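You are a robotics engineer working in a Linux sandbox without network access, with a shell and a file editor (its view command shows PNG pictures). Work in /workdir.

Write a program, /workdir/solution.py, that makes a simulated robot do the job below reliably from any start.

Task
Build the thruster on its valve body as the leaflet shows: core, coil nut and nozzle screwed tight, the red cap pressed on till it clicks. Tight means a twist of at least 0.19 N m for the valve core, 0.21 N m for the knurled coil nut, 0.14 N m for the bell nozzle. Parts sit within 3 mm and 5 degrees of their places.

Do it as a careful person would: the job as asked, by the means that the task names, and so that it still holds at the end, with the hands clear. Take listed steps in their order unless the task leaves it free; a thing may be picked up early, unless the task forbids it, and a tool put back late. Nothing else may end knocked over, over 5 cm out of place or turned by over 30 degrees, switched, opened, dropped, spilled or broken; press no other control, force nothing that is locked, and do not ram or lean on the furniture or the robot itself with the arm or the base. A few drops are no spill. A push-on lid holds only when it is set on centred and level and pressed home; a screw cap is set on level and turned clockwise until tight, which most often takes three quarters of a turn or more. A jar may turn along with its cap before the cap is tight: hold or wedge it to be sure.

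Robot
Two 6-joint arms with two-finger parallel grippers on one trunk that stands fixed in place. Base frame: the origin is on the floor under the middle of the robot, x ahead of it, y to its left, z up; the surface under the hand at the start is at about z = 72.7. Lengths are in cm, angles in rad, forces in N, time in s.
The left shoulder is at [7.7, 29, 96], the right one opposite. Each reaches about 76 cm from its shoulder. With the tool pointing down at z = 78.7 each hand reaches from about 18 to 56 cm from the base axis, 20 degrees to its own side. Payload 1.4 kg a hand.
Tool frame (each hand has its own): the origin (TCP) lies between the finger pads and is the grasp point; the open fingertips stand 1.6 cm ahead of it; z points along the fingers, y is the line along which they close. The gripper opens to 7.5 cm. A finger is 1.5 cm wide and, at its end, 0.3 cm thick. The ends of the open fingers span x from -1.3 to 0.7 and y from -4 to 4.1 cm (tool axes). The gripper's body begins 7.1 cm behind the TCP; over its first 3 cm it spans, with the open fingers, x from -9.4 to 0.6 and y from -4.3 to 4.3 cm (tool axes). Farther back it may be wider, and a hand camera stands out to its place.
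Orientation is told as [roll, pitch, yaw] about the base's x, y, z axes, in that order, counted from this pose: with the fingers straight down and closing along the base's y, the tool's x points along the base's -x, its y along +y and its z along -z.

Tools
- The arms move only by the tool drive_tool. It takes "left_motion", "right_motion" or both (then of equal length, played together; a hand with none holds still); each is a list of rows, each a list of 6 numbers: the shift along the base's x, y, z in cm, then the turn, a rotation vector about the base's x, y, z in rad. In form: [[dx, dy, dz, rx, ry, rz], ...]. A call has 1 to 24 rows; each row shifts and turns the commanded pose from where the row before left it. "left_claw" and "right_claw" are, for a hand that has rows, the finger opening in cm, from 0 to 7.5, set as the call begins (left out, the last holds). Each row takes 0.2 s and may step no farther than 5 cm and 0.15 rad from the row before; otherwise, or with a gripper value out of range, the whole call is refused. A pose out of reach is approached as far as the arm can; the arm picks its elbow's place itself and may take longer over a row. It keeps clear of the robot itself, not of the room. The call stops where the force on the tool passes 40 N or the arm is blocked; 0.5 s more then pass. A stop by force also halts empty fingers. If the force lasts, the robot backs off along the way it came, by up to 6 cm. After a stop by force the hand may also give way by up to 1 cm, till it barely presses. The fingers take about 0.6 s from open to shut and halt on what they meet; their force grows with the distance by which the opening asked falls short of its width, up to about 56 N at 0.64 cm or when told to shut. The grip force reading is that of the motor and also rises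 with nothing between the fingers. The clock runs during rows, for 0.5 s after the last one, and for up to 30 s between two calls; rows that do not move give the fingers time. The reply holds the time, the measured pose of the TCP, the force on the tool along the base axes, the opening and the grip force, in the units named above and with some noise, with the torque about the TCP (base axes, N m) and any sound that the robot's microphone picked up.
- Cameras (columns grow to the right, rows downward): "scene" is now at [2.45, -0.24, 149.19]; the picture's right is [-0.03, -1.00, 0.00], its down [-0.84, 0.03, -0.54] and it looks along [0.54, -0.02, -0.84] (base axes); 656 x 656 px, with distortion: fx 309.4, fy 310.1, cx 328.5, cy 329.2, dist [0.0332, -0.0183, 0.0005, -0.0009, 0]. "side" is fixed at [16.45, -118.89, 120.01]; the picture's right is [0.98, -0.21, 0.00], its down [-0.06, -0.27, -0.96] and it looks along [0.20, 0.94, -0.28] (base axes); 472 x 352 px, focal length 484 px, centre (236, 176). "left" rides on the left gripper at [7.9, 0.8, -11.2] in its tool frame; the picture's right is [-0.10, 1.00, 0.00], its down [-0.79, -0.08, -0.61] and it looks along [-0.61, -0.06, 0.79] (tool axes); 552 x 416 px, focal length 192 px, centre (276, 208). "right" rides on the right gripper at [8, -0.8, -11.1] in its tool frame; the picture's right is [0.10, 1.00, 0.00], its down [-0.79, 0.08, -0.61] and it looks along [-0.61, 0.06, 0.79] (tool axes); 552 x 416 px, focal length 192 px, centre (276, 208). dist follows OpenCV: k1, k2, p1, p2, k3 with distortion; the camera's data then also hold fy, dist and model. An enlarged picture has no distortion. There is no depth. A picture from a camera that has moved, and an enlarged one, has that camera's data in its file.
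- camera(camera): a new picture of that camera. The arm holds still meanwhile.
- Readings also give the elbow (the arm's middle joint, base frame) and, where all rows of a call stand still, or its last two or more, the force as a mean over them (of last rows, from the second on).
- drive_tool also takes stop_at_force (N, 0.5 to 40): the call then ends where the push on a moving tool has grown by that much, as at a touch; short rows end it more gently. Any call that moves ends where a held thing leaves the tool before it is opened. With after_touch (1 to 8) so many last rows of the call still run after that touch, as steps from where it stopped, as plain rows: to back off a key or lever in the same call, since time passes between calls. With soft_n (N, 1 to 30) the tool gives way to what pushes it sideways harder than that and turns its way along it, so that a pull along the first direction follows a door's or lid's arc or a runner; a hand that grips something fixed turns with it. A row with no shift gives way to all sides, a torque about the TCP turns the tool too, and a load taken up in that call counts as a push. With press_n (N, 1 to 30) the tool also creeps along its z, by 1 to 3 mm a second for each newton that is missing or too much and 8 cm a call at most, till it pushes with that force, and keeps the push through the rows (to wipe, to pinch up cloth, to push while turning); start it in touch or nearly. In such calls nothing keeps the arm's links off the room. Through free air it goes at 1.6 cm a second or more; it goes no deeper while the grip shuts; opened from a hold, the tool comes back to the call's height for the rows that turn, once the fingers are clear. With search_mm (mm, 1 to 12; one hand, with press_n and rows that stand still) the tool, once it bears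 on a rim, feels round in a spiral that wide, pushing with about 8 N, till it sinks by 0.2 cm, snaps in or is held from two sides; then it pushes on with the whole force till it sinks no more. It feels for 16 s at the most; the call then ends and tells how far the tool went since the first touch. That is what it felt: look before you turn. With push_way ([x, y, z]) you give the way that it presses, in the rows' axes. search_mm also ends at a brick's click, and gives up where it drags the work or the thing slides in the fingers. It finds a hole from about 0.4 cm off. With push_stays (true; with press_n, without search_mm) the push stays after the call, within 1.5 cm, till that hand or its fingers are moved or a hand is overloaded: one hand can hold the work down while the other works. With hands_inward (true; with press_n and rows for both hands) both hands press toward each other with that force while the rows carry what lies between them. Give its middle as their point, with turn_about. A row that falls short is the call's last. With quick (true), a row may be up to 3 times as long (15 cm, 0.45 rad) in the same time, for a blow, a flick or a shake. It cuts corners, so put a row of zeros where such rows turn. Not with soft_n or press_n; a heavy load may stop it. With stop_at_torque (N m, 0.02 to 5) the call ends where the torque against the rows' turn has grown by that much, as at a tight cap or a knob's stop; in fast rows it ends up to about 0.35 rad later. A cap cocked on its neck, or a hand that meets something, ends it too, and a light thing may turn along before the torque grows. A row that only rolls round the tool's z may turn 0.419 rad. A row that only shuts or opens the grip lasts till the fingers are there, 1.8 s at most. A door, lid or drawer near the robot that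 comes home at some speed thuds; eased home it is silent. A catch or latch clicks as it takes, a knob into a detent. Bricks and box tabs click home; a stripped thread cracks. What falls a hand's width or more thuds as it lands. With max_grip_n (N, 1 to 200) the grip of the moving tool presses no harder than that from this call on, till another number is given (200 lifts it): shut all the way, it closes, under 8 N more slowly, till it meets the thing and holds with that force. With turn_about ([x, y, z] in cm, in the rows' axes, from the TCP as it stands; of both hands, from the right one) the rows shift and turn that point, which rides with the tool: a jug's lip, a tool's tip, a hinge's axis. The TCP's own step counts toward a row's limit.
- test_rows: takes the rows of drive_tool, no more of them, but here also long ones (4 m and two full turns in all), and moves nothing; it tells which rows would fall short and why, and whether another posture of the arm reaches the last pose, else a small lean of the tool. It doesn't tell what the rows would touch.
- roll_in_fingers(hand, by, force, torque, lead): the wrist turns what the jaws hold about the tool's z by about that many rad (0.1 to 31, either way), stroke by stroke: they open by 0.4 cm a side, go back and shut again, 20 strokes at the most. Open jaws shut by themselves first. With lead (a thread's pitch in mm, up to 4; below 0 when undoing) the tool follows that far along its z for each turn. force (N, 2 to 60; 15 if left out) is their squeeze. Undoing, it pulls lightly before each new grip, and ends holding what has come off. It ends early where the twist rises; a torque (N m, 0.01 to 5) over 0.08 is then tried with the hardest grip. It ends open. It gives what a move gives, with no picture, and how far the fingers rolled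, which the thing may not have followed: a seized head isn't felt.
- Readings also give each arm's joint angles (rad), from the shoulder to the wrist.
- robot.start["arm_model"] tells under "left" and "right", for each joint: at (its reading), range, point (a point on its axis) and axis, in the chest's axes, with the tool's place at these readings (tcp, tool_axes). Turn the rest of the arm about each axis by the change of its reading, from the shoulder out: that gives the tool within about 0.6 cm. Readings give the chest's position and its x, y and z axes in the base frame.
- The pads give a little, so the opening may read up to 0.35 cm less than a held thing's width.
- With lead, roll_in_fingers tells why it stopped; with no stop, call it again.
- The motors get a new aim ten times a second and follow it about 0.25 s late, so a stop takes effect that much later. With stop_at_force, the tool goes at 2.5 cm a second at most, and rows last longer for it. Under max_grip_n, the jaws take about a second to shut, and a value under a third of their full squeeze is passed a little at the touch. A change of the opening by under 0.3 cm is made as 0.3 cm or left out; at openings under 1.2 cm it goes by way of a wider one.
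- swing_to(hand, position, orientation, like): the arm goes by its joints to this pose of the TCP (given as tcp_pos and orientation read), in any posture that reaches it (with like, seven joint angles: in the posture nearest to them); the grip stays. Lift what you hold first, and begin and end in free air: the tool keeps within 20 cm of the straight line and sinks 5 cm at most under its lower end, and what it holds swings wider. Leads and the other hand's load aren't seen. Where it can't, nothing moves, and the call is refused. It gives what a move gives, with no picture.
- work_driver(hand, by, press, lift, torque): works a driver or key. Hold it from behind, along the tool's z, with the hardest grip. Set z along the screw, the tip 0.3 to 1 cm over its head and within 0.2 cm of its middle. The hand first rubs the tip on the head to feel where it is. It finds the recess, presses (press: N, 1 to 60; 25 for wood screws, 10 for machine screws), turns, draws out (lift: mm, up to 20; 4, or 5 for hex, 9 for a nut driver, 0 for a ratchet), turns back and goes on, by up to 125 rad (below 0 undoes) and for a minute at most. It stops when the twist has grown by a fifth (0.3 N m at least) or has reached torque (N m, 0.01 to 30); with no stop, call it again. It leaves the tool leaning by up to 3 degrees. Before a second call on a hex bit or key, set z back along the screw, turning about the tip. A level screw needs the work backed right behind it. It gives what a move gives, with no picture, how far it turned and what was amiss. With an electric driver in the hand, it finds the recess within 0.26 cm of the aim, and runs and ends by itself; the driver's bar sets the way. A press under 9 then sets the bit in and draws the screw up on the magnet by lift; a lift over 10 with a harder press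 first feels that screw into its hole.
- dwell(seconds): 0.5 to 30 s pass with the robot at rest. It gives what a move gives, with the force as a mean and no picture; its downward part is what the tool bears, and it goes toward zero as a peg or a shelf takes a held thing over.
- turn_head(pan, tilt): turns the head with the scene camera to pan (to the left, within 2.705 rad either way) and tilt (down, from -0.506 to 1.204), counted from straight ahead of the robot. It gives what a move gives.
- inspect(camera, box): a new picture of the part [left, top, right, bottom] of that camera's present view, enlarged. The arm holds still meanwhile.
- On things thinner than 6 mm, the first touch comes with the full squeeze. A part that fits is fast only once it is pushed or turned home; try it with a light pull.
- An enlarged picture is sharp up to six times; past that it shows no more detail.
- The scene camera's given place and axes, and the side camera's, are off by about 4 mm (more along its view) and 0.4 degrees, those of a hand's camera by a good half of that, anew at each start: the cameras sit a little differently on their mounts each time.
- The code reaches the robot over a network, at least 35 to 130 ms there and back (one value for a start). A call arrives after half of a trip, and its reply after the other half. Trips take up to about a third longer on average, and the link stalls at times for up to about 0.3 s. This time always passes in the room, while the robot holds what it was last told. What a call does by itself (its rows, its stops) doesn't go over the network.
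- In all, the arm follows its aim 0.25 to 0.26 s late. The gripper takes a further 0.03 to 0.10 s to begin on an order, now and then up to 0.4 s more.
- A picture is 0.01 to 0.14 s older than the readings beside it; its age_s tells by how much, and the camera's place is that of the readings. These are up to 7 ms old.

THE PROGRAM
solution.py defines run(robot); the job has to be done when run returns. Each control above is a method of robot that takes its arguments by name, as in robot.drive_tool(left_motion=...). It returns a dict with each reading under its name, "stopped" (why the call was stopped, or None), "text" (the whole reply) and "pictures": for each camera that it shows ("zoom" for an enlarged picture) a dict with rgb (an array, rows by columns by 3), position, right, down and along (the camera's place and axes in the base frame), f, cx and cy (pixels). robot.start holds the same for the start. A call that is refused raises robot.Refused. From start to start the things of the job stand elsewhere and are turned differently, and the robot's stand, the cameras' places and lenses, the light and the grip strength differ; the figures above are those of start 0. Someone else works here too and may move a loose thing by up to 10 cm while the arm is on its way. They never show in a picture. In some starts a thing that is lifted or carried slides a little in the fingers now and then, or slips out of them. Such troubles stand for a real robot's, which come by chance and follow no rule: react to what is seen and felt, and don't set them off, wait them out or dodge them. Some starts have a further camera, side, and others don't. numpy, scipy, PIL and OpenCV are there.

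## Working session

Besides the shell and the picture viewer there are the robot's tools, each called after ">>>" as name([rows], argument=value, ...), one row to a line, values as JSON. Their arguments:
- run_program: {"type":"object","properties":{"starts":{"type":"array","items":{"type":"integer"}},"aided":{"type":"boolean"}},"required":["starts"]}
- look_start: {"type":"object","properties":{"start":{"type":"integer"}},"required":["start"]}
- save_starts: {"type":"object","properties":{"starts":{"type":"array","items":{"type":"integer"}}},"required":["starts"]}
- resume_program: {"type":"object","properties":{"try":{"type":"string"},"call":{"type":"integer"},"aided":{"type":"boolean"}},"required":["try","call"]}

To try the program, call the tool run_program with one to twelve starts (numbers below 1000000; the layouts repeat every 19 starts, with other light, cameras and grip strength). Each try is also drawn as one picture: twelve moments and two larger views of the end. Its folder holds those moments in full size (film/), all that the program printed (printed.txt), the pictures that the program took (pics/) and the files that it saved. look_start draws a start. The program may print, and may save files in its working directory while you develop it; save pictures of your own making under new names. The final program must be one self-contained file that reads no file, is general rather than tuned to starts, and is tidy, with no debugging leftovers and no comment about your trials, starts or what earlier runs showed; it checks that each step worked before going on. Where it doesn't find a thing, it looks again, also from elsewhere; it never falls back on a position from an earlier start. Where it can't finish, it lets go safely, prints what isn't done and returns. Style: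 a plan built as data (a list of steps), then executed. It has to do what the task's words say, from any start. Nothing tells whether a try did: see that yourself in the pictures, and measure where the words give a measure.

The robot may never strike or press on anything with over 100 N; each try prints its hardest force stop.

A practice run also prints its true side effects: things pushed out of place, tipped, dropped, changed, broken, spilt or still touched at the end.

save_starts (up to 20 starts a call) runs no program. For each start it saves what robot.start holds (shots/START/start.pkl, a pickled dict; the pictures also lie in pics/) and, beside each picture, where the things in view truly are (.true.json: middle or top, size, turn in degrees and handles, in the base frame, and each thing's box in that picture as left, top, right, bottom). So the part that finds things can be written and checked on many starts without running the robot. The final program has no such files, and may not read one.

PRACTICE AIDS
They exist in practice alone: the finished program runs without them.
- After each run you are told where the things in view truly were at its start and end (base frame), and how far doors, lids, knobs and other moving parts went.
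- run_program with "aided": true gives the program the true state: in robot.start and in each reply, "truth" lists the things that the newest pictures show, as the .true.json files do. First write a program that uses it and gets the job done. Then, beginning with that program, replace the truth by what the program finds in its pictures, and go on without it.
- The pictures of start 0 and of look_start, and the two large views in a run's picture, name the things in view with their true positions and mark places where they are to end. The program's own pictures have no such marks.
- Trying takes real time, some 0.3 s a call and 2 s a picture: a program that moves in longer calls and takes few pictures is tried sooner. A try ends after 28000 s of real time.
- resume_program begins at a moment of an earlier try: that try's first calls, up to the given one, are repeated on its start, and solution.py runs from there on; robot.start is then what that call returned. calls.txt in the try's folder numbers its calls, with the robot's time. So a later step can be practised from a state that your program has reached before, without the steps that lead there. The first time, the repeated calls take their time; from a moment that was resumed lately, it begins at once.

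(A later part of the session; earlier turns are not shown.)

```bash
cd /workdir && cat src/p5_planner.py src/p7_plan.py
```

```text
# ------------------------------------------------------------------ reach and clearance

FINGER_POINTS = np.array([(0.6, -5), (0.6, -3), (0.6, -1.5), (0.6, 0), (0.6, 1.6), (-0.7, 1.6), (-1.5, 0.8), (-2.3, 0),
                          (-3.2, -1), (-4, -2), (-5.1, -3), (-6.2, -4), (-9.7, -5.2), (-1, -1), (-2.5, -3.2)])
HAND_BALLS = np.array([(x, y, -8.6, 2.7) for x in (-7.4, -4.4, -1.4) for y in (-2.6, 2.6)]
                      + [(-4.4, 0, -12.5, 4.0), (-4.4, 0, -17, 4.6), (4, 0, -11.3, 1.9), (8.2, 0, -11.6, 2.9)])
LEANS, AZIMUTHS, ROLLS = np.arange(-40, 71, 5), np.arange(0, 360, 10), np.arange(-20, 21, 10)
ATTITUDES = np.array([[attitude(azimuth * DEG, lean * DEG) for azimuth in AZIMUTHS] for lean in LEANS])
HOVER, LAYING_COST = 5.0, 6.0
RESTING_PLACES = [np.array([x, y]) for x in (32, 39, 46) for y in (-27, -18, -9, 0, 9, 18, 27)]


def hand_balls(opening):
    """Balls (x, y, z, radius) that stand for the hand, with some room to spare away from the fingertips."""
    x, z = FINGER_POINTS.T
    spare = 0.07 * np.hypot(x - GRASP_POINT[0], z - GRASP_POINT[2])
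    return np.vstack([np.c_[x, side * (opening / 2 + face * finger_thickness(z)), z, spare]
                      for side in (-1, 1) for face in (0, 1)] + [HAND_BALLS])


class Space:
    """The room that the things on the bench, without the given loose parts, leave to an arm."""

    def __init__(self, bench, arm, *without):
        self.arm, self.bench = arm, bench
        body = bench.body[:3, 3]
        girth = max([1.45] + [part.radius for part in bench.mounted])
        self.boxes = np.array([(body - (4.5, 6, 0), body + (4.5, 6, PLATE_TOP - 0.4)),
                               ((-20, -60, 60), (16.5, 60, 92)),
                               ((-20, -13, 86), (18.3, 13, 104)),
                               ((36, bench.left_edge + 7, 0), (150, 200, 105)),
                               ((25, -200, 0), (150, -55, TABLE + 10))])
        self.stack = body + np.array([((-2.2, -2.2, 0), (2.2, 2.2, 3.3)), ((0, -0.8, 0), (4.4, 0.8, 3.0)),
                                      ((-girth, -girth, 0), (girth, girth, bench.top))])
        self.balls = np.vstack([part.balls(where) for part, where in bench.loose.items() if part not in without]
                               + [(*apply(bench.body, (x, y, 0.8)), 0.4) for x, y in SCREWS]
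                               + [(6, -30 * arm.sign, 96, 12), (20, -48 * arm.sign, 108, 16)])

    def distance(self, points, at_stack=False):
        """How far each point is from the nearest thing on or beside the table."""
        x, y, z = np.moveaxis(apply(inverse(self.bench.leaflet), points), -1, 0)
        gaps = np.maximum(np.maximum(0.5 * z - 0.866 * x - 0.3, np.abs(y) - 21.3), z - 27)
        for low, high in self.boxes if at_stack else np.vstack([self.boxes, self.stack]):
            gaps = np.minimum(gaps, np.linalg.norm(points - np.clip(points, low, high), axis=-1))
        for ball in self.balls:
            gaps = np.minimum(gaps, np.linalg.norm(points - ball[:3], axis=-1) - ball[3])
        return gaps

    def clearance(self, poses, balls, at_stack=False):
        """For each tool pose, the least distance from the tool's balls to anything. The table may be nearer."""
        points = balls[:, :3] @ np.swapaxes(poses[..., :3, :3], -1, -2) + poses[..., None, :3, 3]
        return (np.minimum(self.distance(points, at_stack), points[..., 2] - TABLE + 0.6) - balls[:, 3]).min(-1)

    def cost(self, poses, opening, lifts=(0, HOVER), at_stack=False):
        """How awkward each tool pose is, also when lifted: near a joint's limit, near a thing,
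        or with the fingers not closing level. It is infinite where the pose cannot be taken."""
        poses = np.array([pose(place=lift * Z) @ poses for lift in lifts])
        room = self.arm.room(self.arm.joints_for(poses)).min(0)
        clear = np.zeros_like(room)
        clear[room > 0.09] = self.clearance(poses[:, room > 0.09], hand_balls(opening), at_stack).min(0)
        flaws = 0.25 / np.maximum(room, 0.09), 0.9 / np.maximum(clear, 0.15), 12 * poses[0, ..., 2, 1]
        return np.where(clear > 0.15, np.square(flaws).sum(0), np.inf)

    def least_bad(self, poses, opening):
        """Like cost, but if none of the poses can be taken, it tells by how much each one misses."""
        costs = self.cost(poses, opening)
        if np.isfinite(costs.min()):
            return costs
        room = self.arm.room(self.arm.joints_for(poses))
        return -100 * np.minimum(10 * room, self.clearance(poses, hand_balls(opening)))

    def has_room_for(self, part, where):
        return bool(self.distance(part.balls(where)[:, :3]).min() > part.radius + 2.5)

    def blocks_view(self, poses, spot):
        """For each tool pose, whether something would hide a spot from the camera as it hovers over that pose."""
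        eyes = (poses @ self.arm.lens)[..., None, :3, 3] + HOVER * Z
        return self.distance(spot + np.linspace(0.15, 0.9, 8)[:, None] * (eyes - spot)).min(-1) < 0.6

    def route(self, target, balls):
        """A path of joint angles to a tool pose: the most direct one that keeps well clear of everything."""
        arm, best, least = self.arm, None, np.inf
        start = arm.tool
        for rise, climb, back in itertools.product((0, 3, 7, 12, 18), (0, 3, 7, 12, 18), (0, 7)):
            detour = 0.02 * (1.3 * rise + climb + back)
            if detour > least:
                continue
            vias = shifted(start, (-back, 0, rise)), shifted(target, (-back, 0, climb))
            leave, arrive = arm.line(start, vias[0]), arm.line(vias[1], target)
            path = np.vstack([leave, np.linspace(leave[-1], arrive[0], 40), arrive])
            clear = self.clearance(np.array([arm.tool_at(joints) for joints in path]), balls)
            travelled = np.r_[0, np.cumsum(np.abs(np.diff(path, axis=0)).max(1))]
            wanted = np.minimum(3.0, np.minimum(clear[0] + 6 * travelled, clear[-1] + 6 * (travelled[-1] - travelled)))
            room = arm.room(path)
            cost = detour + (wanted - clear).max() + 30 * max(min(room[0], room[-1], 0.08) - room.min(), 0.0)
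            if cost < least:
                best, least = path, cost
        return best


# ------------------------------------------------------------------ choosing grasps

@dataclass
class Grasp:
    """A way to take a part off the table. If it is not to be mounted from this hold,
    lay is the pose in which it is laid down elsewhere."""
    cost: float
    part: Part = None
    arm: Arm = None
    axes: np.ndarray = None
    lay: np.ndarray = None


def mounting_costs(space, part):
    """The cost of each lean and azimuth of the hand that brings a part onto the stack."""
    poses = part.hand(raised(space.bench.body, part.perch), ATTITUDES)
    costs = space.cost(poses, part.opening, (0, space.bench.top - part.perch + 2.5), at_stack=True)
    if part.thread:
        costs = np.max([np.roll(costs, steps, 1) for steps in range(4)], axis=0)
    fit = (LEANS >= part.leans[0]) & (LEANS <= part.leans[1])
    return costs + np.where(fit, ((LEANS - 40) / 20) ** 2, np.inf)[:, None]


def holds(spaces, part, where, rolls=(0,)):
    """The ways to hold a part that rests on the table: (cost, tool axes) for each (arm, lean against its axis).
    If it lies on its side, the hand leans along it, and for more reach may be rolled round it."""
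    tilt, found = int(round(tilt_of(where) / DEG / 5)) * 5, {}
    if tilt % 180:
        level = rot(heading(where[:3, 2]) * Z) @ ATTITUDES[:, ::len(AZIMUTHS) // 2]
        axes, tilts = np.hstack([rot(roll * DEG * where[:3, 2]) @ level for roll in rolls]), (tilt, -tilt) * len(rolls)
    else:
        axes, tilts = ATTITUDES, [tilt] * len(AZIMUTHS)
    poses = part.hand(where, axes)
    for space in spaces:
        costs = space.cost(poses, part.opening) + 8 * space.blocks_view(poses, part.middle(where))
        for row, column in sorted(np.argwhere(np.isfinite(costs)), key=lambda at: -costs[tuple(at)]):
            found[space.arm, (LEANS[row] + tilts[column]) % 360] = costs[row, column], axes[row, column]
    return found


def resting_poses(space, part, tilts):
    """The poses with these tilts in which a part can be laid down, clear of everything."""
    poses = [part.resting(place, tilt, azimuth * DEG) for place, tilt in itertools.product(RESTING_PLACES, tilts)
             for azimuth in (range(0, 360, 30) if tilt else [0])]
    return [where for where in poses if space.has_room_for(part, where)]


def cheapest(grasps):
    return min(grasps, key=lambda grasp: grasp.cost, default=Grasp(np.inf))


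def mounting_grasp(bench, arms, part, *without):
    """Works back from the holds that can mount a part to those that can lay it down for a better one."""
    spaces = [Space(bench, arm, part, *without) for arm in arms]
    onward = {(space.arm, lean): (cost, None) for space in spaces
              for lean, cost in zip(LEANS % 360, mounting_costs(space, part).min(1))}

    def best(options):
        return cheapest(Grasp(cost + onward[key][0], part, key[0], axes, onward[key][1])
                        for key, (cost, axes) in options.items() if key in onward)

    here = holds(spaces, part, bench.loose[part], ROLLS)
    if best(here).cost > 2 * LAYING_COST:
        lays = resting_poses(spaces[0], part, part.lays)
        for lay, options in 3 * [(lay, holds(spaces, part, lay)) for lay in lays]:
            after = best(options).cost + LAYING_COST
            for key, (cost, _) in options.items():
                if cost + after < onward.get(key, (np.inf,))[0]:
                    onward[key] = cost + after, lay
    return best(here)


def clearing_grasp(bench, arms, part, other):
    """The best way to lay another part down, well away from the wanted one and from the stack."""
    spaces, spot = [Space(bench, arm, other) for arm in arms], part.held_spot(bench.loose[part])
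    afterwards = mounting_grasp(bench, arms, part, other).cost
    gap = np.linalg.norm(other.balls(bench.loose[other])[:, :3] - spot, axis=1).min()
    if np.isinf(afterwards):
        if gap > 8:
            return Grasp(np.inf)
        afterwards = 100 + 5 * gap
    here = holds(spaces, other, bench.loose[other], ROLLS)
    lays = [lay for lay in resting_poses(spaces[0], other, other.lays[:1])
            if np.linalg.norm(lay[:3, 3] - spot) > 12 and np.linalg.norm(lay[:3, 3] - bench.body[:3, 3]) > 23]
    return cheapest(Grasp(here[key][0] + cost + LAYING_COST + afterwards, other, key[0], here[key][1], lay)
                    for lay in lays for key, (cost, _) in holds(spaces, other, lay).items() if key in here)


def choose_grasp(bench, arms, part):
    """The best way to take a part or, if another one is too much in the way, to take that away."""
    grasp = mounting_grasp(bench, arms, part)
    if grasp.cost > 3 * LAYING_COST:
        grasp = cheapest([grasp] + [clearing_grasp(bench, arms, part, other)
                                    for other in bench.loose if other is not part])
    if np.isinf(grasp.cost):
        raise Trouble("neither hand can get at the " + part.name)
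    return grasp


# ------------------------------------------------------------------ the plan

@dataclass(frozen=True)
class Step:
    words: str
    part: Part
    fasten: Callable = None


ATTEMPTS = 12
PLAN = [
    Step("set the filter into the valve body", FILTER),
    Step("screw the valve core tight", CORE, partial(Worker.screw, torque=0.19)),
    Step("slide the coil onto the core", COIL),
    Step("set the shield over the coil", SHIELD),
    Step("screw the coil nut tight", NUT, partial(Worker.screw, torque=0.21)),
    Step("screw the bell nozzle tight", NOZZLE, partial(Worker.screw, torque=0.14)),
    Step("press the red cap on till it clicks", CAP, Worker.press),
]


def run(robot):
    worker, steps = Worker(robot), list(PLAN)
    try:
        worker.get_ready()
        while steps:
            worker.carry_out(steps[0])
            print("Done:", steps.pop(0).words)
    except (Trouble, robot.Refused) as trouble:
        print("Stopped:", trouble)
    with suppress(Trouble, robot.Refused):
        worker.withdraw()
    for step in steps:
        print("Not done:", step.words)
```

```bash
cd /workdir && sed -n 1,310p src/p6_work.py
```

```text
# ------------------------------------------------------------------ the work

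BODY_BEARINGS = ((0.0, 0.15), (-0.6, 0.55), (0.6, 0.6), (0.0, 0.8), (-0.3, 0.4), (0.3, 0.4), (0.0, 0.5))
SEARCH_BEARINGS = ((0.0, 0.2), (0.0, 0.4), (0.0, 0.0), (0.0, 0.6))
SEARCH_SPOTS = ((32, 12), (55, 12), (54, 39), (32, 39))
FREE_SPEED, CARRYING_SPEED = 4.2, 3.2
NO_PUSH = np.zeros(6)
AIMS_OFF = (0.0, 0.0, 0.25, -0.25)
WRIGGLES = (0.2, 0.35, 0.5)
PRESSES = (6, 9, 12, 14, 16, 18, 20, 22, 24)
RUN_UP, SHORT_TURN = 3 * DEG, 21 * DEG
ARM_DRAG = 0.14
UPTURNED_HANDICAP = 0.13
PROPS = [0 * X] + [rot(azimuth * DEG * Z) @ X * tip * DEG for tip in (15, 30) for azimuth in range(0, 360, 36)]


def pushing_down(force):
    return np.r_[-force * Z, 0, 0, 0]


def clockwise(start, tool):
    """How far the tool has turned clockwise from a start pose."""
    return (heading(start[:3, 1]) - heading(tool[:3, 1]) + 1) % (2 * np.pi) - 1


@dataclass
class Stroke:
    """A way to turn a part on the stack: the hand's lean, its first azimuth and how far it sweeps from there."""
    cost: float
    arm: Arm
    lean: float
    first: float
    sweep: float

    @property
    def midway(self):
        return attitude(self.first - self.sweep / 2, self.lean)


class Worker:
    """Moves the parts with the two arms, one at a time.

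    held is the part's pose in the tool's frame while it is carried, and source the pose that it was taken from.
    unproved is where it is believed to lie as long as no hand has seen it there from close by.
    stack is the valve body's pose as the working hand last saw it, and height is where the part is on it.
    """

    def __init__(self, robot):
        self.bench = Bench(robot)
        self.arms = [Arm(robot, side) for side in ("left", "right")]
        self.part = self.held = self.source = self.unproved = self.stack = self.height = None

    # -------------------------------------------------------------- getting about

    def travel(self, target):
        """Takes the hand to a pose, round whatever is in the way, and more gently if it carries a part."""
        arm, speed = self.arm, FREE_SPEED
        balls = hand_balls(max(arm.gap, arm.claw))
        if self.held is not None:
            balls, speed = np.vstack([balls, self.part.balls(self.held)]), CARRYING_SPEED
        for _ in range(3):
            arm.follow(arm.paced(Space(self.bench, arm).route(target, balls), speed))
            if arm.stopped:
                raise Trouble("the arm was stopped on its way: " + str(arm.stopped))
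            if stride(arm.tool, target)[0] < 1.0:
                return
            note('off after travel', twist(arm.tool, target))

    @staticmethod
    def parking(arm):
        return pose(attitude(0.9 * arm.sign, 0.2), (22, 50 * arm.sign, 100))

    def park(self):
        if np.linalg.norm(self.arm.tool[:3, 3] - self.parking(self.arm)[:3, 3]) > 4:
            self.travel(self.parking(self.arm))

    def get_ready(self):
        """Clears the head's view, finds everything on the bench and lets each hand get its bearings."""
        for arm in self.arms:
            arm.follow(arm.paced(np.linspace(arm.joints, arm.joints_for(self.parking(arm)), 20), FREE_SPEED))
            arm.see_fingers()
        self.bench.find_fixtures()
        self.bench.survey()
        for self.arm in self.arms:
            self.calibrate()
            self.park()
        self.arms = [arm for arm in self.arms if len(arm.sightings) > 1]
        if not self.arms:
            raise Trouble("the hands' cameras do not make out the valve body")

    def views(self, spot, bearings, distances, sight):
        """Yields, for each bearing (azimuth, lean), a pose from which the camera sees a spot along a line of sight."""
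        arm = self.arm
        sights = arm.lens[:3, 3] + np.outer(distances, unit(np.array(sight)))
        for aside, lean in bearings:
            axes = attitude(heading(spot - arm.base) + aside * arm.sign, lean)
            views = np.array([pose(axes, np.maximum(spot - axes @ to_spot, (-99, -99, TABLE + self.bench.top + 5)))
                              for to_spot in sights])
            costs = Space(self.bench, arm).cost(views, OPEN, (0,)) + 0.3 * np.arange(len(views))
            if np.isfinite(costs.min()):
                yield views[costs.argmin()]

    def calibrate(self):
        """Looks at the valve body from several sides to learn where the hand truly is."""
        arm, bench = self.arm, self.bench
        middle = apply(bench.body, 2 * Z)
        for view in self.views(middle, BODY_BEARINGS, range(21, 37, 3), arm.lens[:3, 2] + (0.12, 0, 0.1)):
            if len(arm.sightings) == 4:
                return
            self.travel(view)
            arm.see_fingers()
            guesses = [turned(bench.body, arm.camera[:3, :3] @ np.array(turn) * 4 * DEG, middle)
                       for turn in itertools.product((-1, 0, 1), (-1, 0, 1), (-2, -1, 0, 1, 2))]
            picture = arm.look(middle, 8.5 if arm.sightings else 11)
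            leeway = Leeway(arm.camera[:3, 2], 3.5, 1.5, 4 * DEG, 4 * DEG)
            match = picture.locate(BODY, guesses, leeway, arm.hides, tries=6)
            match = max((picture.refine(BODY, Match(where, 0.0), leeway, arm.hides) for where in (match.pose, bench.body)),
                        key=lambda m: m.quality)
            note('calib', arm.side, match.quality, twist(bench.body, match.pose) / (1, 1, 1, DEG, DEG, DEG), show=(picture, bench.stack, match.pose))
            if match.quality > 0.5:
                arm.learn(bench.body, inverse(arm.camera) @ match.pose)

    # -------------------------------------------------------------- fetching

    def find(self):
        """Looks for the part with the head, and with the hands if the head does not see it or has misled them."""
        bench, part = self.bench, self.part
        self.park()
        bench.survey()
        note('survey', [bench.scores[p].quality for p in PARTS if p not in bench.mounted])
        if part in bench.loose and self.unproved is not None and stride(bench.loose[part], self.unproved)[0] < 1.5:
            del bench.loose[part]
        self.unproved = None
        for arm in self.arms:
            if part not in bench.loose:
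                self.arm = arm
                self.search_by_hand()
        if part not in bench.loose:
            self.height = part.perch
            raise Trouble("the %s is not to be seen on the table" % part.name)

    def search_by_hand(self):
        """Looks the arm's side of the table over from above."""
        arm, bench = self.arm, self.bench
        arm.claw = OPEN
        for x, y in SEARCH_SPOTS:
            spot = np.array([x, y * arm.sign, TABLE])
            area = corners(spot - 14, spot + 14)
            view = next(self.views(spot, SEARCH_BEARINGS, range(36, 49, 4), (-0.18, 0, 1)), None)
            if view is not None and self.part not in bench.loose:
                self.travel(view)
                mat = MatView(arm.look(area, 0), area)
                mat.keep_within(corners(spot - 18, spot + 18))
                mat.rule_out(apply(arm.tool, hand_balls(OPEN + 1)[:-len(HAND_BALLS), :3] + 0.7 * X))
                bench.search([mat], [self.part], {}, 0.47)
        self.park()

    def fetch(self, part):
        """Ends with the part in a hand that can mount it."""
        for _ in range(5):
            self.part = part
            self.find()
            self.unproved = self.bench.loose[part]
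            grasp = choose_grasp(self.bench, self.arms, part)
            note('grasp', grasp.part.name, grasp.arm.side, grasp.cost, 'via' if grasp.lay is not None else '', abs(grasp.axes[2, 1]) > 0.1)
            self.part, self.arm = grasp.part, grasp.arm
            self.pick_up(grasp.axes)
            if grasp.lay is None:
                return
            self.lay_down([grasp.lay])
        raise Trouble("there is no good hold on the " + part.name)

    def see_loose(self, picture, where, propped):
        """Finds the part near a pose: lying as it would on the bare table, or propped up on something."""
        part, middle = self.part, self.part.middle(where)
        if propped:
            guesses = [shifted(turned(where, tip, middle), 0.7 * Z) for tip in PROPS]
            leeway, tries = Leeway(Z, 1.8, 0.5, 5 * DEG, 8 * DEG), 6
        else:
            guesses = [turned(where, turn * DEG * Z, middle) for turn in (range(-10, 11, 5) if lies(where) else [0])]
            leeway, tries = Leeway(Z, 1.8, 0.3, 1.5 * DEG, 5 * DEG), 3
        match = picture.locate(part.shape, guesses, leeway, self.arm.hides, tries)
        return picture.refine(part.shape, match, Leeway(Z, 0, 0, 1 * DEG, 1 * DEG), self.arm.hides)

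    def pick_up(self, axes):
        """Looks at the part from close above, and takes it if it lies about as it was surveyed."""
        arm, part = self.arm, self.part
        surveyed = self.bench.loose[part]
        ways = surveyed, part.flipped(surveyed)
        arm.claw = part.opening
        self.travel(shifted(part.hand(surveyed, axes), HOVER * Z))
        picture = arm.look(apply(surveyed, part.shape.hull()), 2.5)
        match, flipped = (self.see_loose(picture, where, False) for where in ways)
        if max(match.quality, flipped.quality) < 0.5:
            propped = [self.see_loose(picture, where, True) for where in ways]
            if max(way.quality for way in propped) > 0.54:
                match, flipped = propped
        note('hover', match.quality, match.pose[:3, 3] - surveyed[:3, 3], flipped.quality, show=(picture, part.shape, match.pose))
        if 180 in part.rests and flipped.quality > max(match.quality - UPTURNED_HANDICAP * surveyed[2, 2], 0.45):
            self.bench.loose[part], self.unproved = ways[1], None
            raise Trouble("the %s lies the other way round" % part.name)
        if match.quality < 0.38:
            raise Trouble("the %s is no longer where it was" % part.name)
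        if lies(surveyed):
            axes = rot((heading(match.pose[:3, 2]) - heading(surveyed[:3, 2])) * Z) @ axes
        self.source, self.unproved = self.bench.loose.pop(part), None
        self.take(match.pose, axes, 3.5)

    def come_down(self, target):
        """Brings the open fingers down on either side of the part."""
        arm = self.arm
        above, near = (shifted(target, height * Z) for height in (arm.tool[2, 3] - target[2, 3] - 1.0, 1.0))
        arm.follow(arm.paced(np.vstack([arm.line(arm.tool, above), arm.line(above, near)]), 1.5))
        arm.go_straight(target, 1.0)
        note('down', twist(target, arm.tool)[:3], mute=True)
        if arm.tool[2, 3] > target[2, 3] + 0.8:
            raise Trouble("the fingers do not get round the " + self.part.name)
        arm.settle(target, GRASP_POINT, (0.1, 0.1, 0.1), 3)
        note('at part', twist(arm.tool, target)[:3], mute=True)

    def take(self, where, axes, lift):
        """Comes down on the part, grips it, which centres and squares it between the fingers, and lifts it."""
        arm, part = self.arm, self.part
        self.come_down(part.hand(where, axes))
        arm.grip(0.0, part.squeeze)
        held = inverse(arm.tool) @ where
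        axis, spot = held[:3, 2], part.held_spot(held)
        self.held = shifted(turned(held, turn_onto(axis, axis * (1, 0, 1)), spot), -spot[1] * Y)
        self.check_gap()
        arm.load = part.weight
        arm.go_straight(shifted(arm.tool, lift * Z))
        self.check_hold()

    def check_gap(self):
        if self.arm.gap < self.part.width - 0.7:
            self.held, self.arm.load = None, 0.0
            raise Trouble("the %s is not in the hand" % self.part.name)

    def check_hold(self):
        """Measures how the part sits in the fingers: as before, unless the picture clearly shows that it slid."""
        arm, part = self.arm, self.part
        self.check_gap()
        where, across = arm.tool @ self.held, arm.tool[:3, 1]
        picture = arm.look(apply(where, part.shape.hull()), 0.9)
        same = picture.locate(part.shape, [where], Leeway(across, 0.08, 0.1, 1.0 * DEG, 0.7 * DEG), arm.hides)
        tipped = [turned(where, turn * DEG * across, part.held_spot(where)) for turn in range(-24, 25, 4)]
        slid = picture.locate(part.shape, tipped, Leeway(across, 1.0, 0.1, 1.0 * DEG, 4 * DEG), arm.hides)
        match = slid if slid.quality > same.quality + 0.05 else same
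        match = picture.refine(part.shape, match, Leeway(Z, 0, 0, 0.7 * DEG, 0.7 * DEG), arm.hides)
        note('hold', arm.gap, [same.quality, slid.quality, match.quality], part.held_spot(inverse(arm.tool) @ match.pose), np.linalg.norm(turn_onto(self.held[:3, 2], (inverse(arm.tool) @ match.pose)[:3, 2])) / DEG, show=(picture, part.shape, match.pose))
        if match.quality < 0.3:
            raise Trouble("the %s sits badly in the hand" % part.name)
        self.held = inverse(arm.tool) @ match.pose

    def tool_for(self, where, azimuth):
        """The tool's pose that puts the held part at a pose, turned about its own axis by an azimuth."""
        return where @ pose(rot((azimuth + np.pi / 2 - heading(self.held[1])) * Z)) @ inverse(self.held)

    def lay_down(self, places):
        """Lays the part down in the handiest of these poses."""
        arm, part = self.arm, self.part
        ways = [(where, self.tool_for(where, azimuth * DEG)) for where in places
                for azimuth in (np.r_[ROLLS, ROLLS + 180] if lies(where) else AZIMUTHS)]
        poses, here = np.array([tool for _, tool in ways]), arm.tool
        costs = Space(self.bench, arm).least_bad(poses, part.opening)
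        where, target = ways[np.argmin(costs + [stride(here, there) @ (0.05, 0.1) for there in poses])]
        note('lay', costs.min(), part.middle(where), tilt_of(where) / DEG)
        self.travel(shifted(target, 3.5 * Z))
        arm.go_straight(shifted(target, Z), 1.5)
        arm.go_straight(shifted(target, -0.6 * Z), 0.6, push=NO_PUSH)
        note('laid', twist(target, arm.tool) / (1, 1, 1, DEG, DEG, DEG), arm.reply[arm.side + '_ft_force'], mute=True)
        self.let_go(HOVER)
        self.bench.loose[part] = where

    def let_go(self, lift):
        arm = self.arm
        if arm.gap > 0.8:
            arm.grip(self.part.opening)
        self.held, arm.load = None, 0.0
        arm.go_straight(shifted(arm.tool, lift * Z))

    # -------------------------------------------------------------- setting a part on the stack

    def workable(self, poses, lifts=(0,)):
        return Space(self.bench, self.arm).cost(np.array(poses), self.part.opening, lifts, at_stack=True)

    def see_stack(self, where):
        """Finds the stack in a new picture, in which the part is at about this pose and hides some of it."""
        arm, bench, back = self.arm, self.bench, inverse(where)
        top = bench.top if self.held is not None else max(bench.top, self.part.seat + self.part.height)
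        picture = arm.look(apply(self.stack, [2.5 * Z, (top - 2) * Z]), 4.5)
        sight = unit(apply(self.stack, bench.top / 2 * Z) - arm.camera[:3, 3])
        match = picture.locate(bench.stack, [self.stack], Leeway(sight, 0.7, 0.25, 0.4 * DEG, 0.4 * DEG),
                               lambda points: arm.hides(points) | self.part.shape.contains(apply(back, points)))
        note('stack', match.quality, twist(self.stack, match.pose) / (1, 1, 1, DEG, DEG, DEG), show=(picture, bench.stack, match.pose), mute=self.held is None)
        if match.quality > 0.4:
            self.stack = match.pose
        return picture

    def see_mounted(self):
        """Finds the part on the stack, clear of the fingers, and tells whether it is there.
        It is taken to be about where it was, unless the picture clearly shows it elsewhere."""
        part, bench = self.part, self.bench
        picture, stack = self.see_stack(raised(self.stack, self.height)), bench.stack
        back = inverse(self.stack)

        def locate(heights):
```

```bash
cd /workdir && sed -n 311,600p src/p6_work.py
```

```text
            return picture.locate(part.shape, [raised(self.stack, height) for height in heights],
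                                  Leeway(self.stack[:3, 2], 0.08, 0.15, 1.5 * DEG, 1.0),
                                  lambda points: self.arm.hides(points) | stack.contains(apply(back, points)))

        near = locate(np.unique(np.maximum(min(self.height, part.perch) + np.linspace(-0.3, 0.15, 4), part.seat)))
        anywhere = locate(np.arange(part.seat, bench.top + 0.2, 0.2))
        match = anywhere if anywhere.quality > near.quality + 0.15 else near
        note('mounted', [near.quality, anywhere.quality], (back @ match.pose)[:3, 3] - part.seat * Z, show=(picture, part.shape, match.pose), mute=self.arm.tool[2, 3] < TABLE + part.seat + part.hold + 3)
        if match.quality > 0.4:
            self.height = (back @ match.pose)[2, 3]
        return match.quality > 0.4

    def foot(self):
        """Where the held part's foot is, counted from the valve body."""
        return apply(inverse(self.stack) @ self.arm.tool, self.held[:3, 3])

    def foot_to(self, point):
        """The tool's pose that shifts the held part's foot to a point, counted from the valve body."""
        tool = self.arm.tool_at(self.arm.goal)
        return shifted(tool, apply(self.stack, point) - apply(tool, self.held[:3, 3]))

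    def look_down_stack(self):
        self.check_hold()
        self.see_stack(self.arm.tool @ self.held)

    def aim_foot(self, point, azimuth, tries):
        """Takes the held part's foot a short way to a point, counted from the valve body, and sets it upright."""
        target = self.tool_for(self.stack @ pose(place=point), azimuth)
        self.arm.settle(target, self.held[:3, 3], (0.05, 0.05, 0.15), tries)

    def set_on(self):
        """Brings the held part over the stack and lets it down as far as it goes by itself."""
        arm, part, bench = self.arm, self.part, self.bench
        entry, self.stack = bench.top + 0.4, bench.body
        costs = self.workable([self.tool_for(raised(bench.body, part.perch), azimuth * DEG) for azimuth in AZIMUTHS],
                              (0, entry + 2 - part.perch))
        if part.thread:
            costs = np.mean([np.roll(np.minimum(costs, 40), steps) for steps in range(9)], axis=0) + costs
        if np.isinf(costs.min()):
            raise Trouble("the %s cannot be mounted as it is held" % part.name)
        azimuth = AZIMUTHS[costs.argmin()] * DEG
        note('offer', azimuth / DEG, costs.min())
        self.travel(self.tool_for(shifted(bench.body, (entry + 2) * Z), azimuth))
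        self.height = entry
        for off in AIMS_OFF:
            self.look_down_stack()
            aside = off * np.array([np.cos(azimuth), np.sin(azimuth), 0])
            aside = aside + DEV.get('miss', lambda a: 0)(azimuth)  # dev
            for gap in (1.4, 0.9, 0.45):
                self.aim_foot(aside + (entry + gap) * Z, azimuth, 1)
            self.see_stack(arm.tool @ self.held)
            self.aim_foot(aside + entry * Z, azimuth, 3)
            note('settled', rot(-azimuth * Z) @ self.foot())
            if self.lower(aside):
                note('seated', rot(-azimuth * Z) @ self.foot() - part.perch * Z, truth=(self, part))
                return
            arm.go_straight(shifted(arm.tool, (entry + 2 - self.foot()[2]) * Z))
        raise Trouble("the %s does not go onto its place" % part.name)

    def lower(self, aside):
        """Lets the part down by short steps, wriggling it where it catches. Tells whether it got to the end."""
        arm, end = self.arm, self.part.perch
        level, wriggles = self.foot()[2], iter(WRIGGLES)
        while True:
            level = max(level - 0.6, end - 0.25)
            path = arm.line(arm.tool_at(arm.goal), self.foot_to(aside + level * Z))
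            arm.follow(arm.paced(path, 0.5), pushing_down(0.5))
            self.check_gap()
            note('lower', level, self.foot(), arm.reply[arm.side + '_ft_force'], mute=True)
            if level < end and self.foot()[2] < end + 0.3:
                self.look_down_stack()
                if self.foot()[2] < end + 0.3:
                    self.height = end
                    return True
            if self.foot()[2] > level + 0.3:
                radius, level = next(wriggles, None), self.foot()[2]
                if radius is None:
                    return False
                self.wriggle(aside + (level - 0.3) * Z, radius)
                note('wriggle', radius, level, self.foot(), truth=(self, self.part))
                if self.foot()[2] < level - 0.25:
                    aside, wriggles = self.foot() * (1, 1, 0), iter(WRIGGLES)
                level = min(level, self.foot()[2])

    def wriggle(self, centre, radius):
        """Rubs the part round a point with a light push, so that it finds its way in."""
        angles = np.linspace(0, 4 * np.pi, 21)[1:]
        radii = radius * np.minimum(np.minimum(angles, angles[-1] - angles) / 2, 1)
        poses = [self.foot_to(centre + r * np.array([np.cos(a), np.sin(a), 0])) for r, a in zip(radii, angles)]
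        self.arm.follow(self.arm.joints_for(poses), pushing_down(2.0))

    # -------------------------------------------------------------- fastening

    def best_stroke(self, arm):
        """How an arm can best turn the part clockwise."""
        poses = self.part.hand(raised(self.stack, self.part.seat), ATTITUDES)
        costs = np.minimum(Space(self.bench, arm).cost(poses, self.part.opening, (0,), at_stack=True), 1e3)
        costs += np.where((LEANS >= 35) & (LEANS <= 60), ((LEANS - 40) / 20) ** 2, 1e3)[:, None]
        strokes = []
        for steps in range(4, 15):
            worst = np.max([np.roll(costs, step, 1) for step in range(steps + 1)], axis=0)
            row, column = np.unravel_index(worst.argmin(), worst.shape)
            strokes.append(Stroke(worst.min() + 80 / steps, arm, LEANS[row] * DEG, AZIMUTHS[column] * DEG, 10 * steps * DEG))
        return min(strokes, key=lambda stroke: stroke.cost)

    def change_hands(self):
        """Leaves the part on the stack to the other arm if that one reaches it much better."""
        stroke = min(map(self.best_stroke, self.arms), key=lambda stroke: stroke.cost - 1.0 * (stroke.arm is self.arm))
        note('strokes', stroke.arm.side, stroke.cost, stroke.lean / DEG, stroke.first / DEG, stroke.sweep / DEG)
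        if stroke.arm is not self.arm:
            self.leave_stack()
            self.park()
            self.arm, self.stack = stroke.arm, self.bench.body
            if not self.hover_over_stack(stroke.midway):
                raise Trouble("the %s is not seen on the stack" % self.part.name)
            self.come_down(self.grasp_on_stack(stroke.midway))
        return stroke

    def grasp_on_stack(self, axes):
        return self.part.hand(raised(self.stack, self.height), axes)

    def turn(self, start, angle, force):
        """Turns the hand clockwise about the stack's axis, on to an angle past a start pose."""
        arm = self.arm
        angles = np.linspace(clockwise(start, arm.tool_at(arm.goal)), angle, 30)
        path = arm.joints_for([turned(start, -share * Z, self.stack[:3, 3]) for share in angles])
        arm.follow(arm.paced(path, 4.2), pushing_down(force))
        self.check_gap()
        if arm.stopped:
            raise Trouble("the arm was stopped while turning: " + str(arm.stopped))

    def swing_back(self, start):
        """Swings the open fingers round the part to a start pose. They come in the same way each time,
        so that the joints' friction is the same too."""
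        arm, axis = self.arm, self.stack[:3, 3]
        behind = clockwise(start, arm.tool)
        here, far = turned(arm.tool, behind * Z, axis), max(behind, 20 * DEG)
        midway = (far - behind) / (2 * far - behind)
        marks = ((behind, 0.0), (far, midway), (-RUN_UP, 1.0), (0.0, 1.0))
        legs = [[turned(between(here, start, share), -angle * Z, axis) for angle, share in np.linspace(a, b, 20)]
                for a, b in zip(marks, marks[1:]) if a != b]
        arm.follow(np.vstack([arm.paced(arm.joints_for(leg), 4.2) for leg in legs]))

    def regrip(self, axes, squeeze):
        """Opens the fingers, swings them back round the mounted part and takes hold of it again."""
        arm, part = self.arm, self.part
        arm.grip(part.opening)
        self.held = None
        for allowed in (1.0, 1.2, 1.4, 1.6):
            self.swing_back(self.grasp_on_stack(axes))
            self.see_mounted()
            if self.height > part.perch + 0.35:
                raise Trouble("the %s is not down on its place" % part.name)
            note('back', self.off_part(), mute=True)
            if np.abs(self.off_part() / (0.35, 0.35, part.slack)).max() < allowed:
                arm.grip(0.0, squeeze)
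                if abs(arm.gap - part.width + 0.15) > 0.45:
                    break
                return self.grasp_on_stack(axes)
        raise Trouble("the fingers do not close round the " + part.name)

    def off_part(self):
        """How far the fingers' pads are from where they should hold the mounted part."""
        return apply(self.arm.tool, self.part.pad) - self.part.held_spot(raised(self.stack, self.height))

    def stroke(self, start, sweep, torque):
        """Turns the part on by a sweep, near its seat a short way at a time. Tells whether it bore the torque.
        The stroke is cut short if the fingers begin to roll off the part."""
        near = self.height < self.part.seat + 0.17
        for angle in np.linspace(0, sweep, 2 + near * int(sweep / SHORT_TURN - 0.3))[1:]:
            self.turn(start, angle, 1.0)
            note('stroke', self.height - self.part.seat, self.arm.gap, angle / DEG, self.arm.torque, self.off_part(), truth=(self, self.part), mute=self.arm.torque < 0.2)
            if self.arm.torque > torque + ARM_DRAG:
                return True
            if np.linalg.norm(self.off_part()) > 0.75:
                break
        return False

    def screw(self, torque):
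        """Turns the part onto its thread, and on in strokes until it has borne the torque from two grips."""
        arm, part = self.arm, self.part
        if self.held is not None:
            start = arm.tool_at(arm.goal)
            costs = self.workable([turned(start, -angle * DEG * Z, self.stack[:3, 3]) for angle in range(0, 121, 5)])
            self.turn(start, max(np.argmax(np.r_[costs, np.inf] > 6) - 1, 3) * 5 * DEG, 3.0)
        stroke = self.change_hands()
        sweep, proofs = stroke.sweep - 2 * RUN_UP, 0
        for _ in range(int(8 * np.pi * (part.thread + 0.3) / 0.6 / sweep) + 6):
            start = self.regrip(attitude(stroke.first - RUN_UP, stroke.lean), HARDEST)
            proofs += self.stroke(start, sweep, torque)
            if proofs == 2:
                return
        raise Trouble("the %s does not come tight" % part.name)

    def press(self):
        """Pushes the part down harder and harder until it clicks."""
        if self.held is None:
            self.regrip(self.change_hands().midway, self.part.squeeze)
        arm, part = self.arm, self.part
        self.held, start = None, arm.tool
        for force in PRESSES:
            arm.follow([arm.goal] * 3, pushing_down(force))
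            note('press', force, twist(start, arm.tool)[:3], arm.reply[arm.side + '_ft_force'], arm.heard)
            clicked = "snap" in arm.heard or "click" in arm.heard
            if clicked or arm.stopped or arm.tool[2, 3] < start[2, 3] - 1.2:
                break
        arm.follow([arm.joints] * 3, NO_PUSH)
        if not clicked:
            raise Trouble("the %s has not clicked" % part.name)

    # -------------------------------------------------------------- whole steps

    def leave_stack(self):
        """Opens the fingers and lifts them over the top of the stack."""
        top = max(self.bench.top, self.height + self.part.height)
        self.let_go(max(TABLE + top + 2.5 - apply(self.arm.tool, GRASP_POINT)[2], 0.5))

    def hover_over_stack(self, axes):
        """Brings the open hand over the stack and tells whether the part is on it."""
        self.arm.claw = self.part.opening
        self.travel(self.part.hand(raised(self.stack, self.bench.top + self.part.height - self.part.hold + 3), axes))
        return self.see_mounted()

    def go_on_from_stack(self):
        """After trouble at the stack: finds the part there and takes it again if it is not down on its place."""
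        part, axes = self.part, self.best_stroke(self.arm).midway
        if not self.hover_over_stack(axes):
            self.height = None
        elif self.height > part.seat + max(part.thread + 0.3, 0.22):
            self.take(raised(self.stack, self.height), axes, self.bench.top + 2.4 - self.height)
            self.set_on()
        else:
            self.come_down(self.grasp_on_stack(axes))

    def attempt(self, step):
        if self.height is not None:
            self.go_on_from_stack()
        if self.height is None:
            self.fetch(step.part)
            self.set_on()
        if step.fasten:
            step.fasten(self)
        self.leave_stack()
        if not self.see_mounted() or self.height > self.part.seat + 0.22:
            raise Trouble("the %s is not seen on its place" % self.part.name)

    def free_hand(self):
        """Leaves the hand empty and in free air. A part that it still carries goes back to the table."""
        arm = self.arm
        if self.held is not None and arm.gap > 0.8:
            if self.height is not None:
                arm.go_straight(shifted(arm.tool, max(self.bench.top + 2 - self.foot()[2], 0.5) * Z))
            self.height = None
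            space, part = Space(self.bench, arm), self.part
            self.lay_down(resting_poses(space, part, part.lays[:1]) + [self.source] * space.has_room_for(part, self.source))
        elif self.height is not None:
            self.leave_stack()
        else:
            self.let_go(max(TABLE + 7 - arm.tool[2, 3], 0.5))

    def carry_out(self, step):
        """Tries a step until it is seen to be done."""
        self.part, self.stack, self.height = step.part, self.bench.body, None
        for _ in range(ATTEMPTS):
            try:
                self.attempt(step)
            except Trouble as trouble:
                print("Trouble:", trouble)
                self.free_hand()
            else:
                self.bench.mounted[step.part] = step.part.seat
                return
        raise Trouble("no attempt has worked")

    def withdraw(self):
        """Takes the working hand away, empty."""
        if self.held is not None:
            self.let_go(HOVER)
        if self.bench.left_edge is not None:
            self.park()
```

```bash
cd /workdir && cat t43.py; echo ----; cat t21.py; echo ----; cat an18.py; echo ---; cat sv.py; ls runs/043_start119 | head -50
```

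```text
exec(open('lib.py').read());exec(open('devtools.py').read())
import sys,glob
note=lambda *a,**k:None
class R: pass
ORDER=[FILTER,CORE,COIL,SHIELD,NUT,NOZZLE,CAP]
if __name__=='__main__':
  for run in sorted(glob.glob('runs/041*')+glob.glob('runs/034*')+glob.glob('runs/031*')):
    n=min(int(f.split('state')[1][:-4]) for f in glob.glob(run+'/state*.pkl'))
    try: w,=load(R(),run[5:],n)
    except Exception as e: _print(run,e);continue
    b=w.bench;s=run[5:]
    for p in ORDER:
        keep=b.loose[p];s+=' |%s%.0f'%(p.name[-4:],tilt_of(keep)/DEG)
        try:
            for k in range(4):
                g=choose_grasp(b,w.arms,p)
                T=g.part.hand(b.loose[g.part],g.axes);wr=apply(T,-WRIST_TO_TCP)
                s+=("" if g.part is p else " ["+g.part.name+str(g.lay[:2,3].round())+"]")+f' {g.arm.side[0]}{g.cost:.1f}/{np.degrees(np.arctan2(-g.axes[2,0],-g.axes[2,2])):.0f}'+(' W%.0f,%.0f'%tuple(wr[:2]) if wr[0]<25.5 and abs(wr[1])<16 else '')
                if g.lay is None:break
                s+=">%.0f"%(tilt_of(g.lay)/DEG);b.loose[g.part]=g.lay
        except Trouble as e: s+=' FAIL'
        b.loose.pop(p,None);b.mounted[p]=p.seat
    _print(s)
----
from t18 import *
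from multiprocessing import Pool
ORDER=[FILTER,CORE,COIL,SHIELD,NUT,NOZZLE,CAP]
BOX={FILTER:(22,66,-20,45),COIL:(25,62,-5,56),SHIELD:(23,62,-40,12),CORE:(21,66,-34,20),NUT:(22,65,-36,24),NOZZLE:(22,58,-20,52),CAP:(28,60,-20,52)}
W=list(benches())
def one(seed):
    rng=np.random.default_rng(seed);name,w=W[seed%len(W)];b=w.bench;b.loose={};b.mounted={};out=[]
    for p in ORDER:
        while True:
            x0,x1,y0,y1=BOX[p];wh=p.resting(np.array([rng.uniform(x0,x1),rng.uniform(y0,y1)]),90 if p is CORE else p.rests[0],rng.uniform(0,6.3))
            bl=p.balls(wh)
            if (Space(b,w.arms[0]).distance(bl[:,:3])-bl[:,3]).min()>float(sys.argv[2]): b.loose[p]=wh;break
    for p in ORDER:
        v=b.loose[p];n=0
        try:
            for k in range(5):
                g=choose_grasp(b,w.arms,p)
                if g.lay is None:break
                n+=1 if g.part is p else 10;b.loose[g.part]=g.lay
        except Trouble: n=-1
        b.loose.pop(p);bl=p.balls(v);gap=(Space(b,w.arms[0]).distance(bl[:,:3])-bl[:,3]).min()
        out.append((p.name,n,p.middle(v)[:2],heading(v[:3,2])/DEG,gap,b.body[:2,3]));b.mounted[p]=p.seat
    return out
if __name__=='__main__':
    with Pool(4) as p: R=sum(p.map(one,range(int(sys.argv[1]))),[])
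    for p in ORDER:
        r=[x for x in R if x[0]==p.name];print(p.name,'fail',sum(x[1]<0 for x in r),'lays',dict(zip(*[a.tolist() for a in np.unique([x[1] for x in r],return_counts=True)])))
    for x in sorted(R,key=lambda x:x[0]):
        if x[1]<0: print(x[0],x[2],'%.0f gap %.1f'%(x[3],x[4]),x[5])
----
import glob,pickle,re,numpy as np,os
def loadall(f):
    out=[]
    with open(f,'rb') as o:
        while True:
            try: out.append(pickle.load(o))
            except EOFError: return out
if __name__=="__main__":
  pass
for run in [] if __name__!="__main__" else sorted(glob.glob('runs/0[234]*')):
    if not os.path.exists(run+'/log.txt') or not os.path.exists(run+'/drives.pkl'): continue
    T=open(run+'/log.txt').read()
    if 'left the tool' not in T: continue
    D=loadall(run+'/drives.pkl');L=T.split('\n')
    body=re.search(r'fixtures .*\[(.*)\]',T);body=np.array(body[1].split(),float) if body else np.zeros(2)
    for d in D:
        n,k,r=d[:3]
        if r['stopped'] and 'left the tool' in r['stopped']:
            side='left' if 'left_motion' in k else 'right'
            i=([j for j,l in enumerate(L) if l.startswith('   STOP %d '%n)]+[0])[0]
            part=[re.search(r'grasp (.+?) (left|right)',l)[1] for l in L[:i] if ' grasp ' in l][-1:]
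            nxt=[l for l in L[i:i+12] if 'SEEN' in l or 'survey' in l][:1]
            p=np.array(r[side+'_tcp_pos'])
            print(run[5:],n,part,re.search(r'row (\d+)',r['stopped'])[1],'/',len(k[side+'_motion']),'h %.1f'%(p[2]-72.7),'d %.0f'%np.linalg.norm(p[:2]-body),'grip',k.get('max_grip_n'),[x[-42:] for x in nxt if 'SEEN' in x])
---
import sys,cv2,glob
from mont import mont
d=glob.glob('runs/'+sys.argv[1])[0];sc=float(sys.argv[2]);cols=int(sys.argv[3])
ims=[]
for n in sys.argv[4:]:
    f=f'{d}/s{int(n):02d}.jpg' if not n.startswith('p') else glob.glob(f'{d}/pics/{int(n[1:]):03d}_*.png')[0]
    im=cv2.imread(f)[...,::-1].copy();cv2.putText(im,n,(5,25),0,.9,(255,255,0),2);ims.append(im)
mont(ims,'v/a.png',cols,sc)
calls.txt
drives.pkl
film
film.png
log.txt
pics
printed.txt
s01.jpg
s01.pkl
s02.jpg
s02.pkl
s03.jpg
s03.pkl
s04.jpg
s04.pkl
s05.jpg
s05.pkl
s06.jpg
s06.pkl
s07.jpg
s07.pkl
s08.jpg
s08.pkl
s09.jpg
s09.pkl
s10.jpg
s10.pkl
s11.jpg
s11.pkl
s12.jpg
s12.pkl
s13.jpg
s13.pkl
s14.jpg
s14.pkl
s15.jpg
s15.pkl
s16.jpg
s16.pkl
s17.jpg
s17.pkl
s18.jpg
s18.pkl
s19.jpg
s19.pkl
s20.jpg
s20.pkl
solution.py
state35.pkl
```

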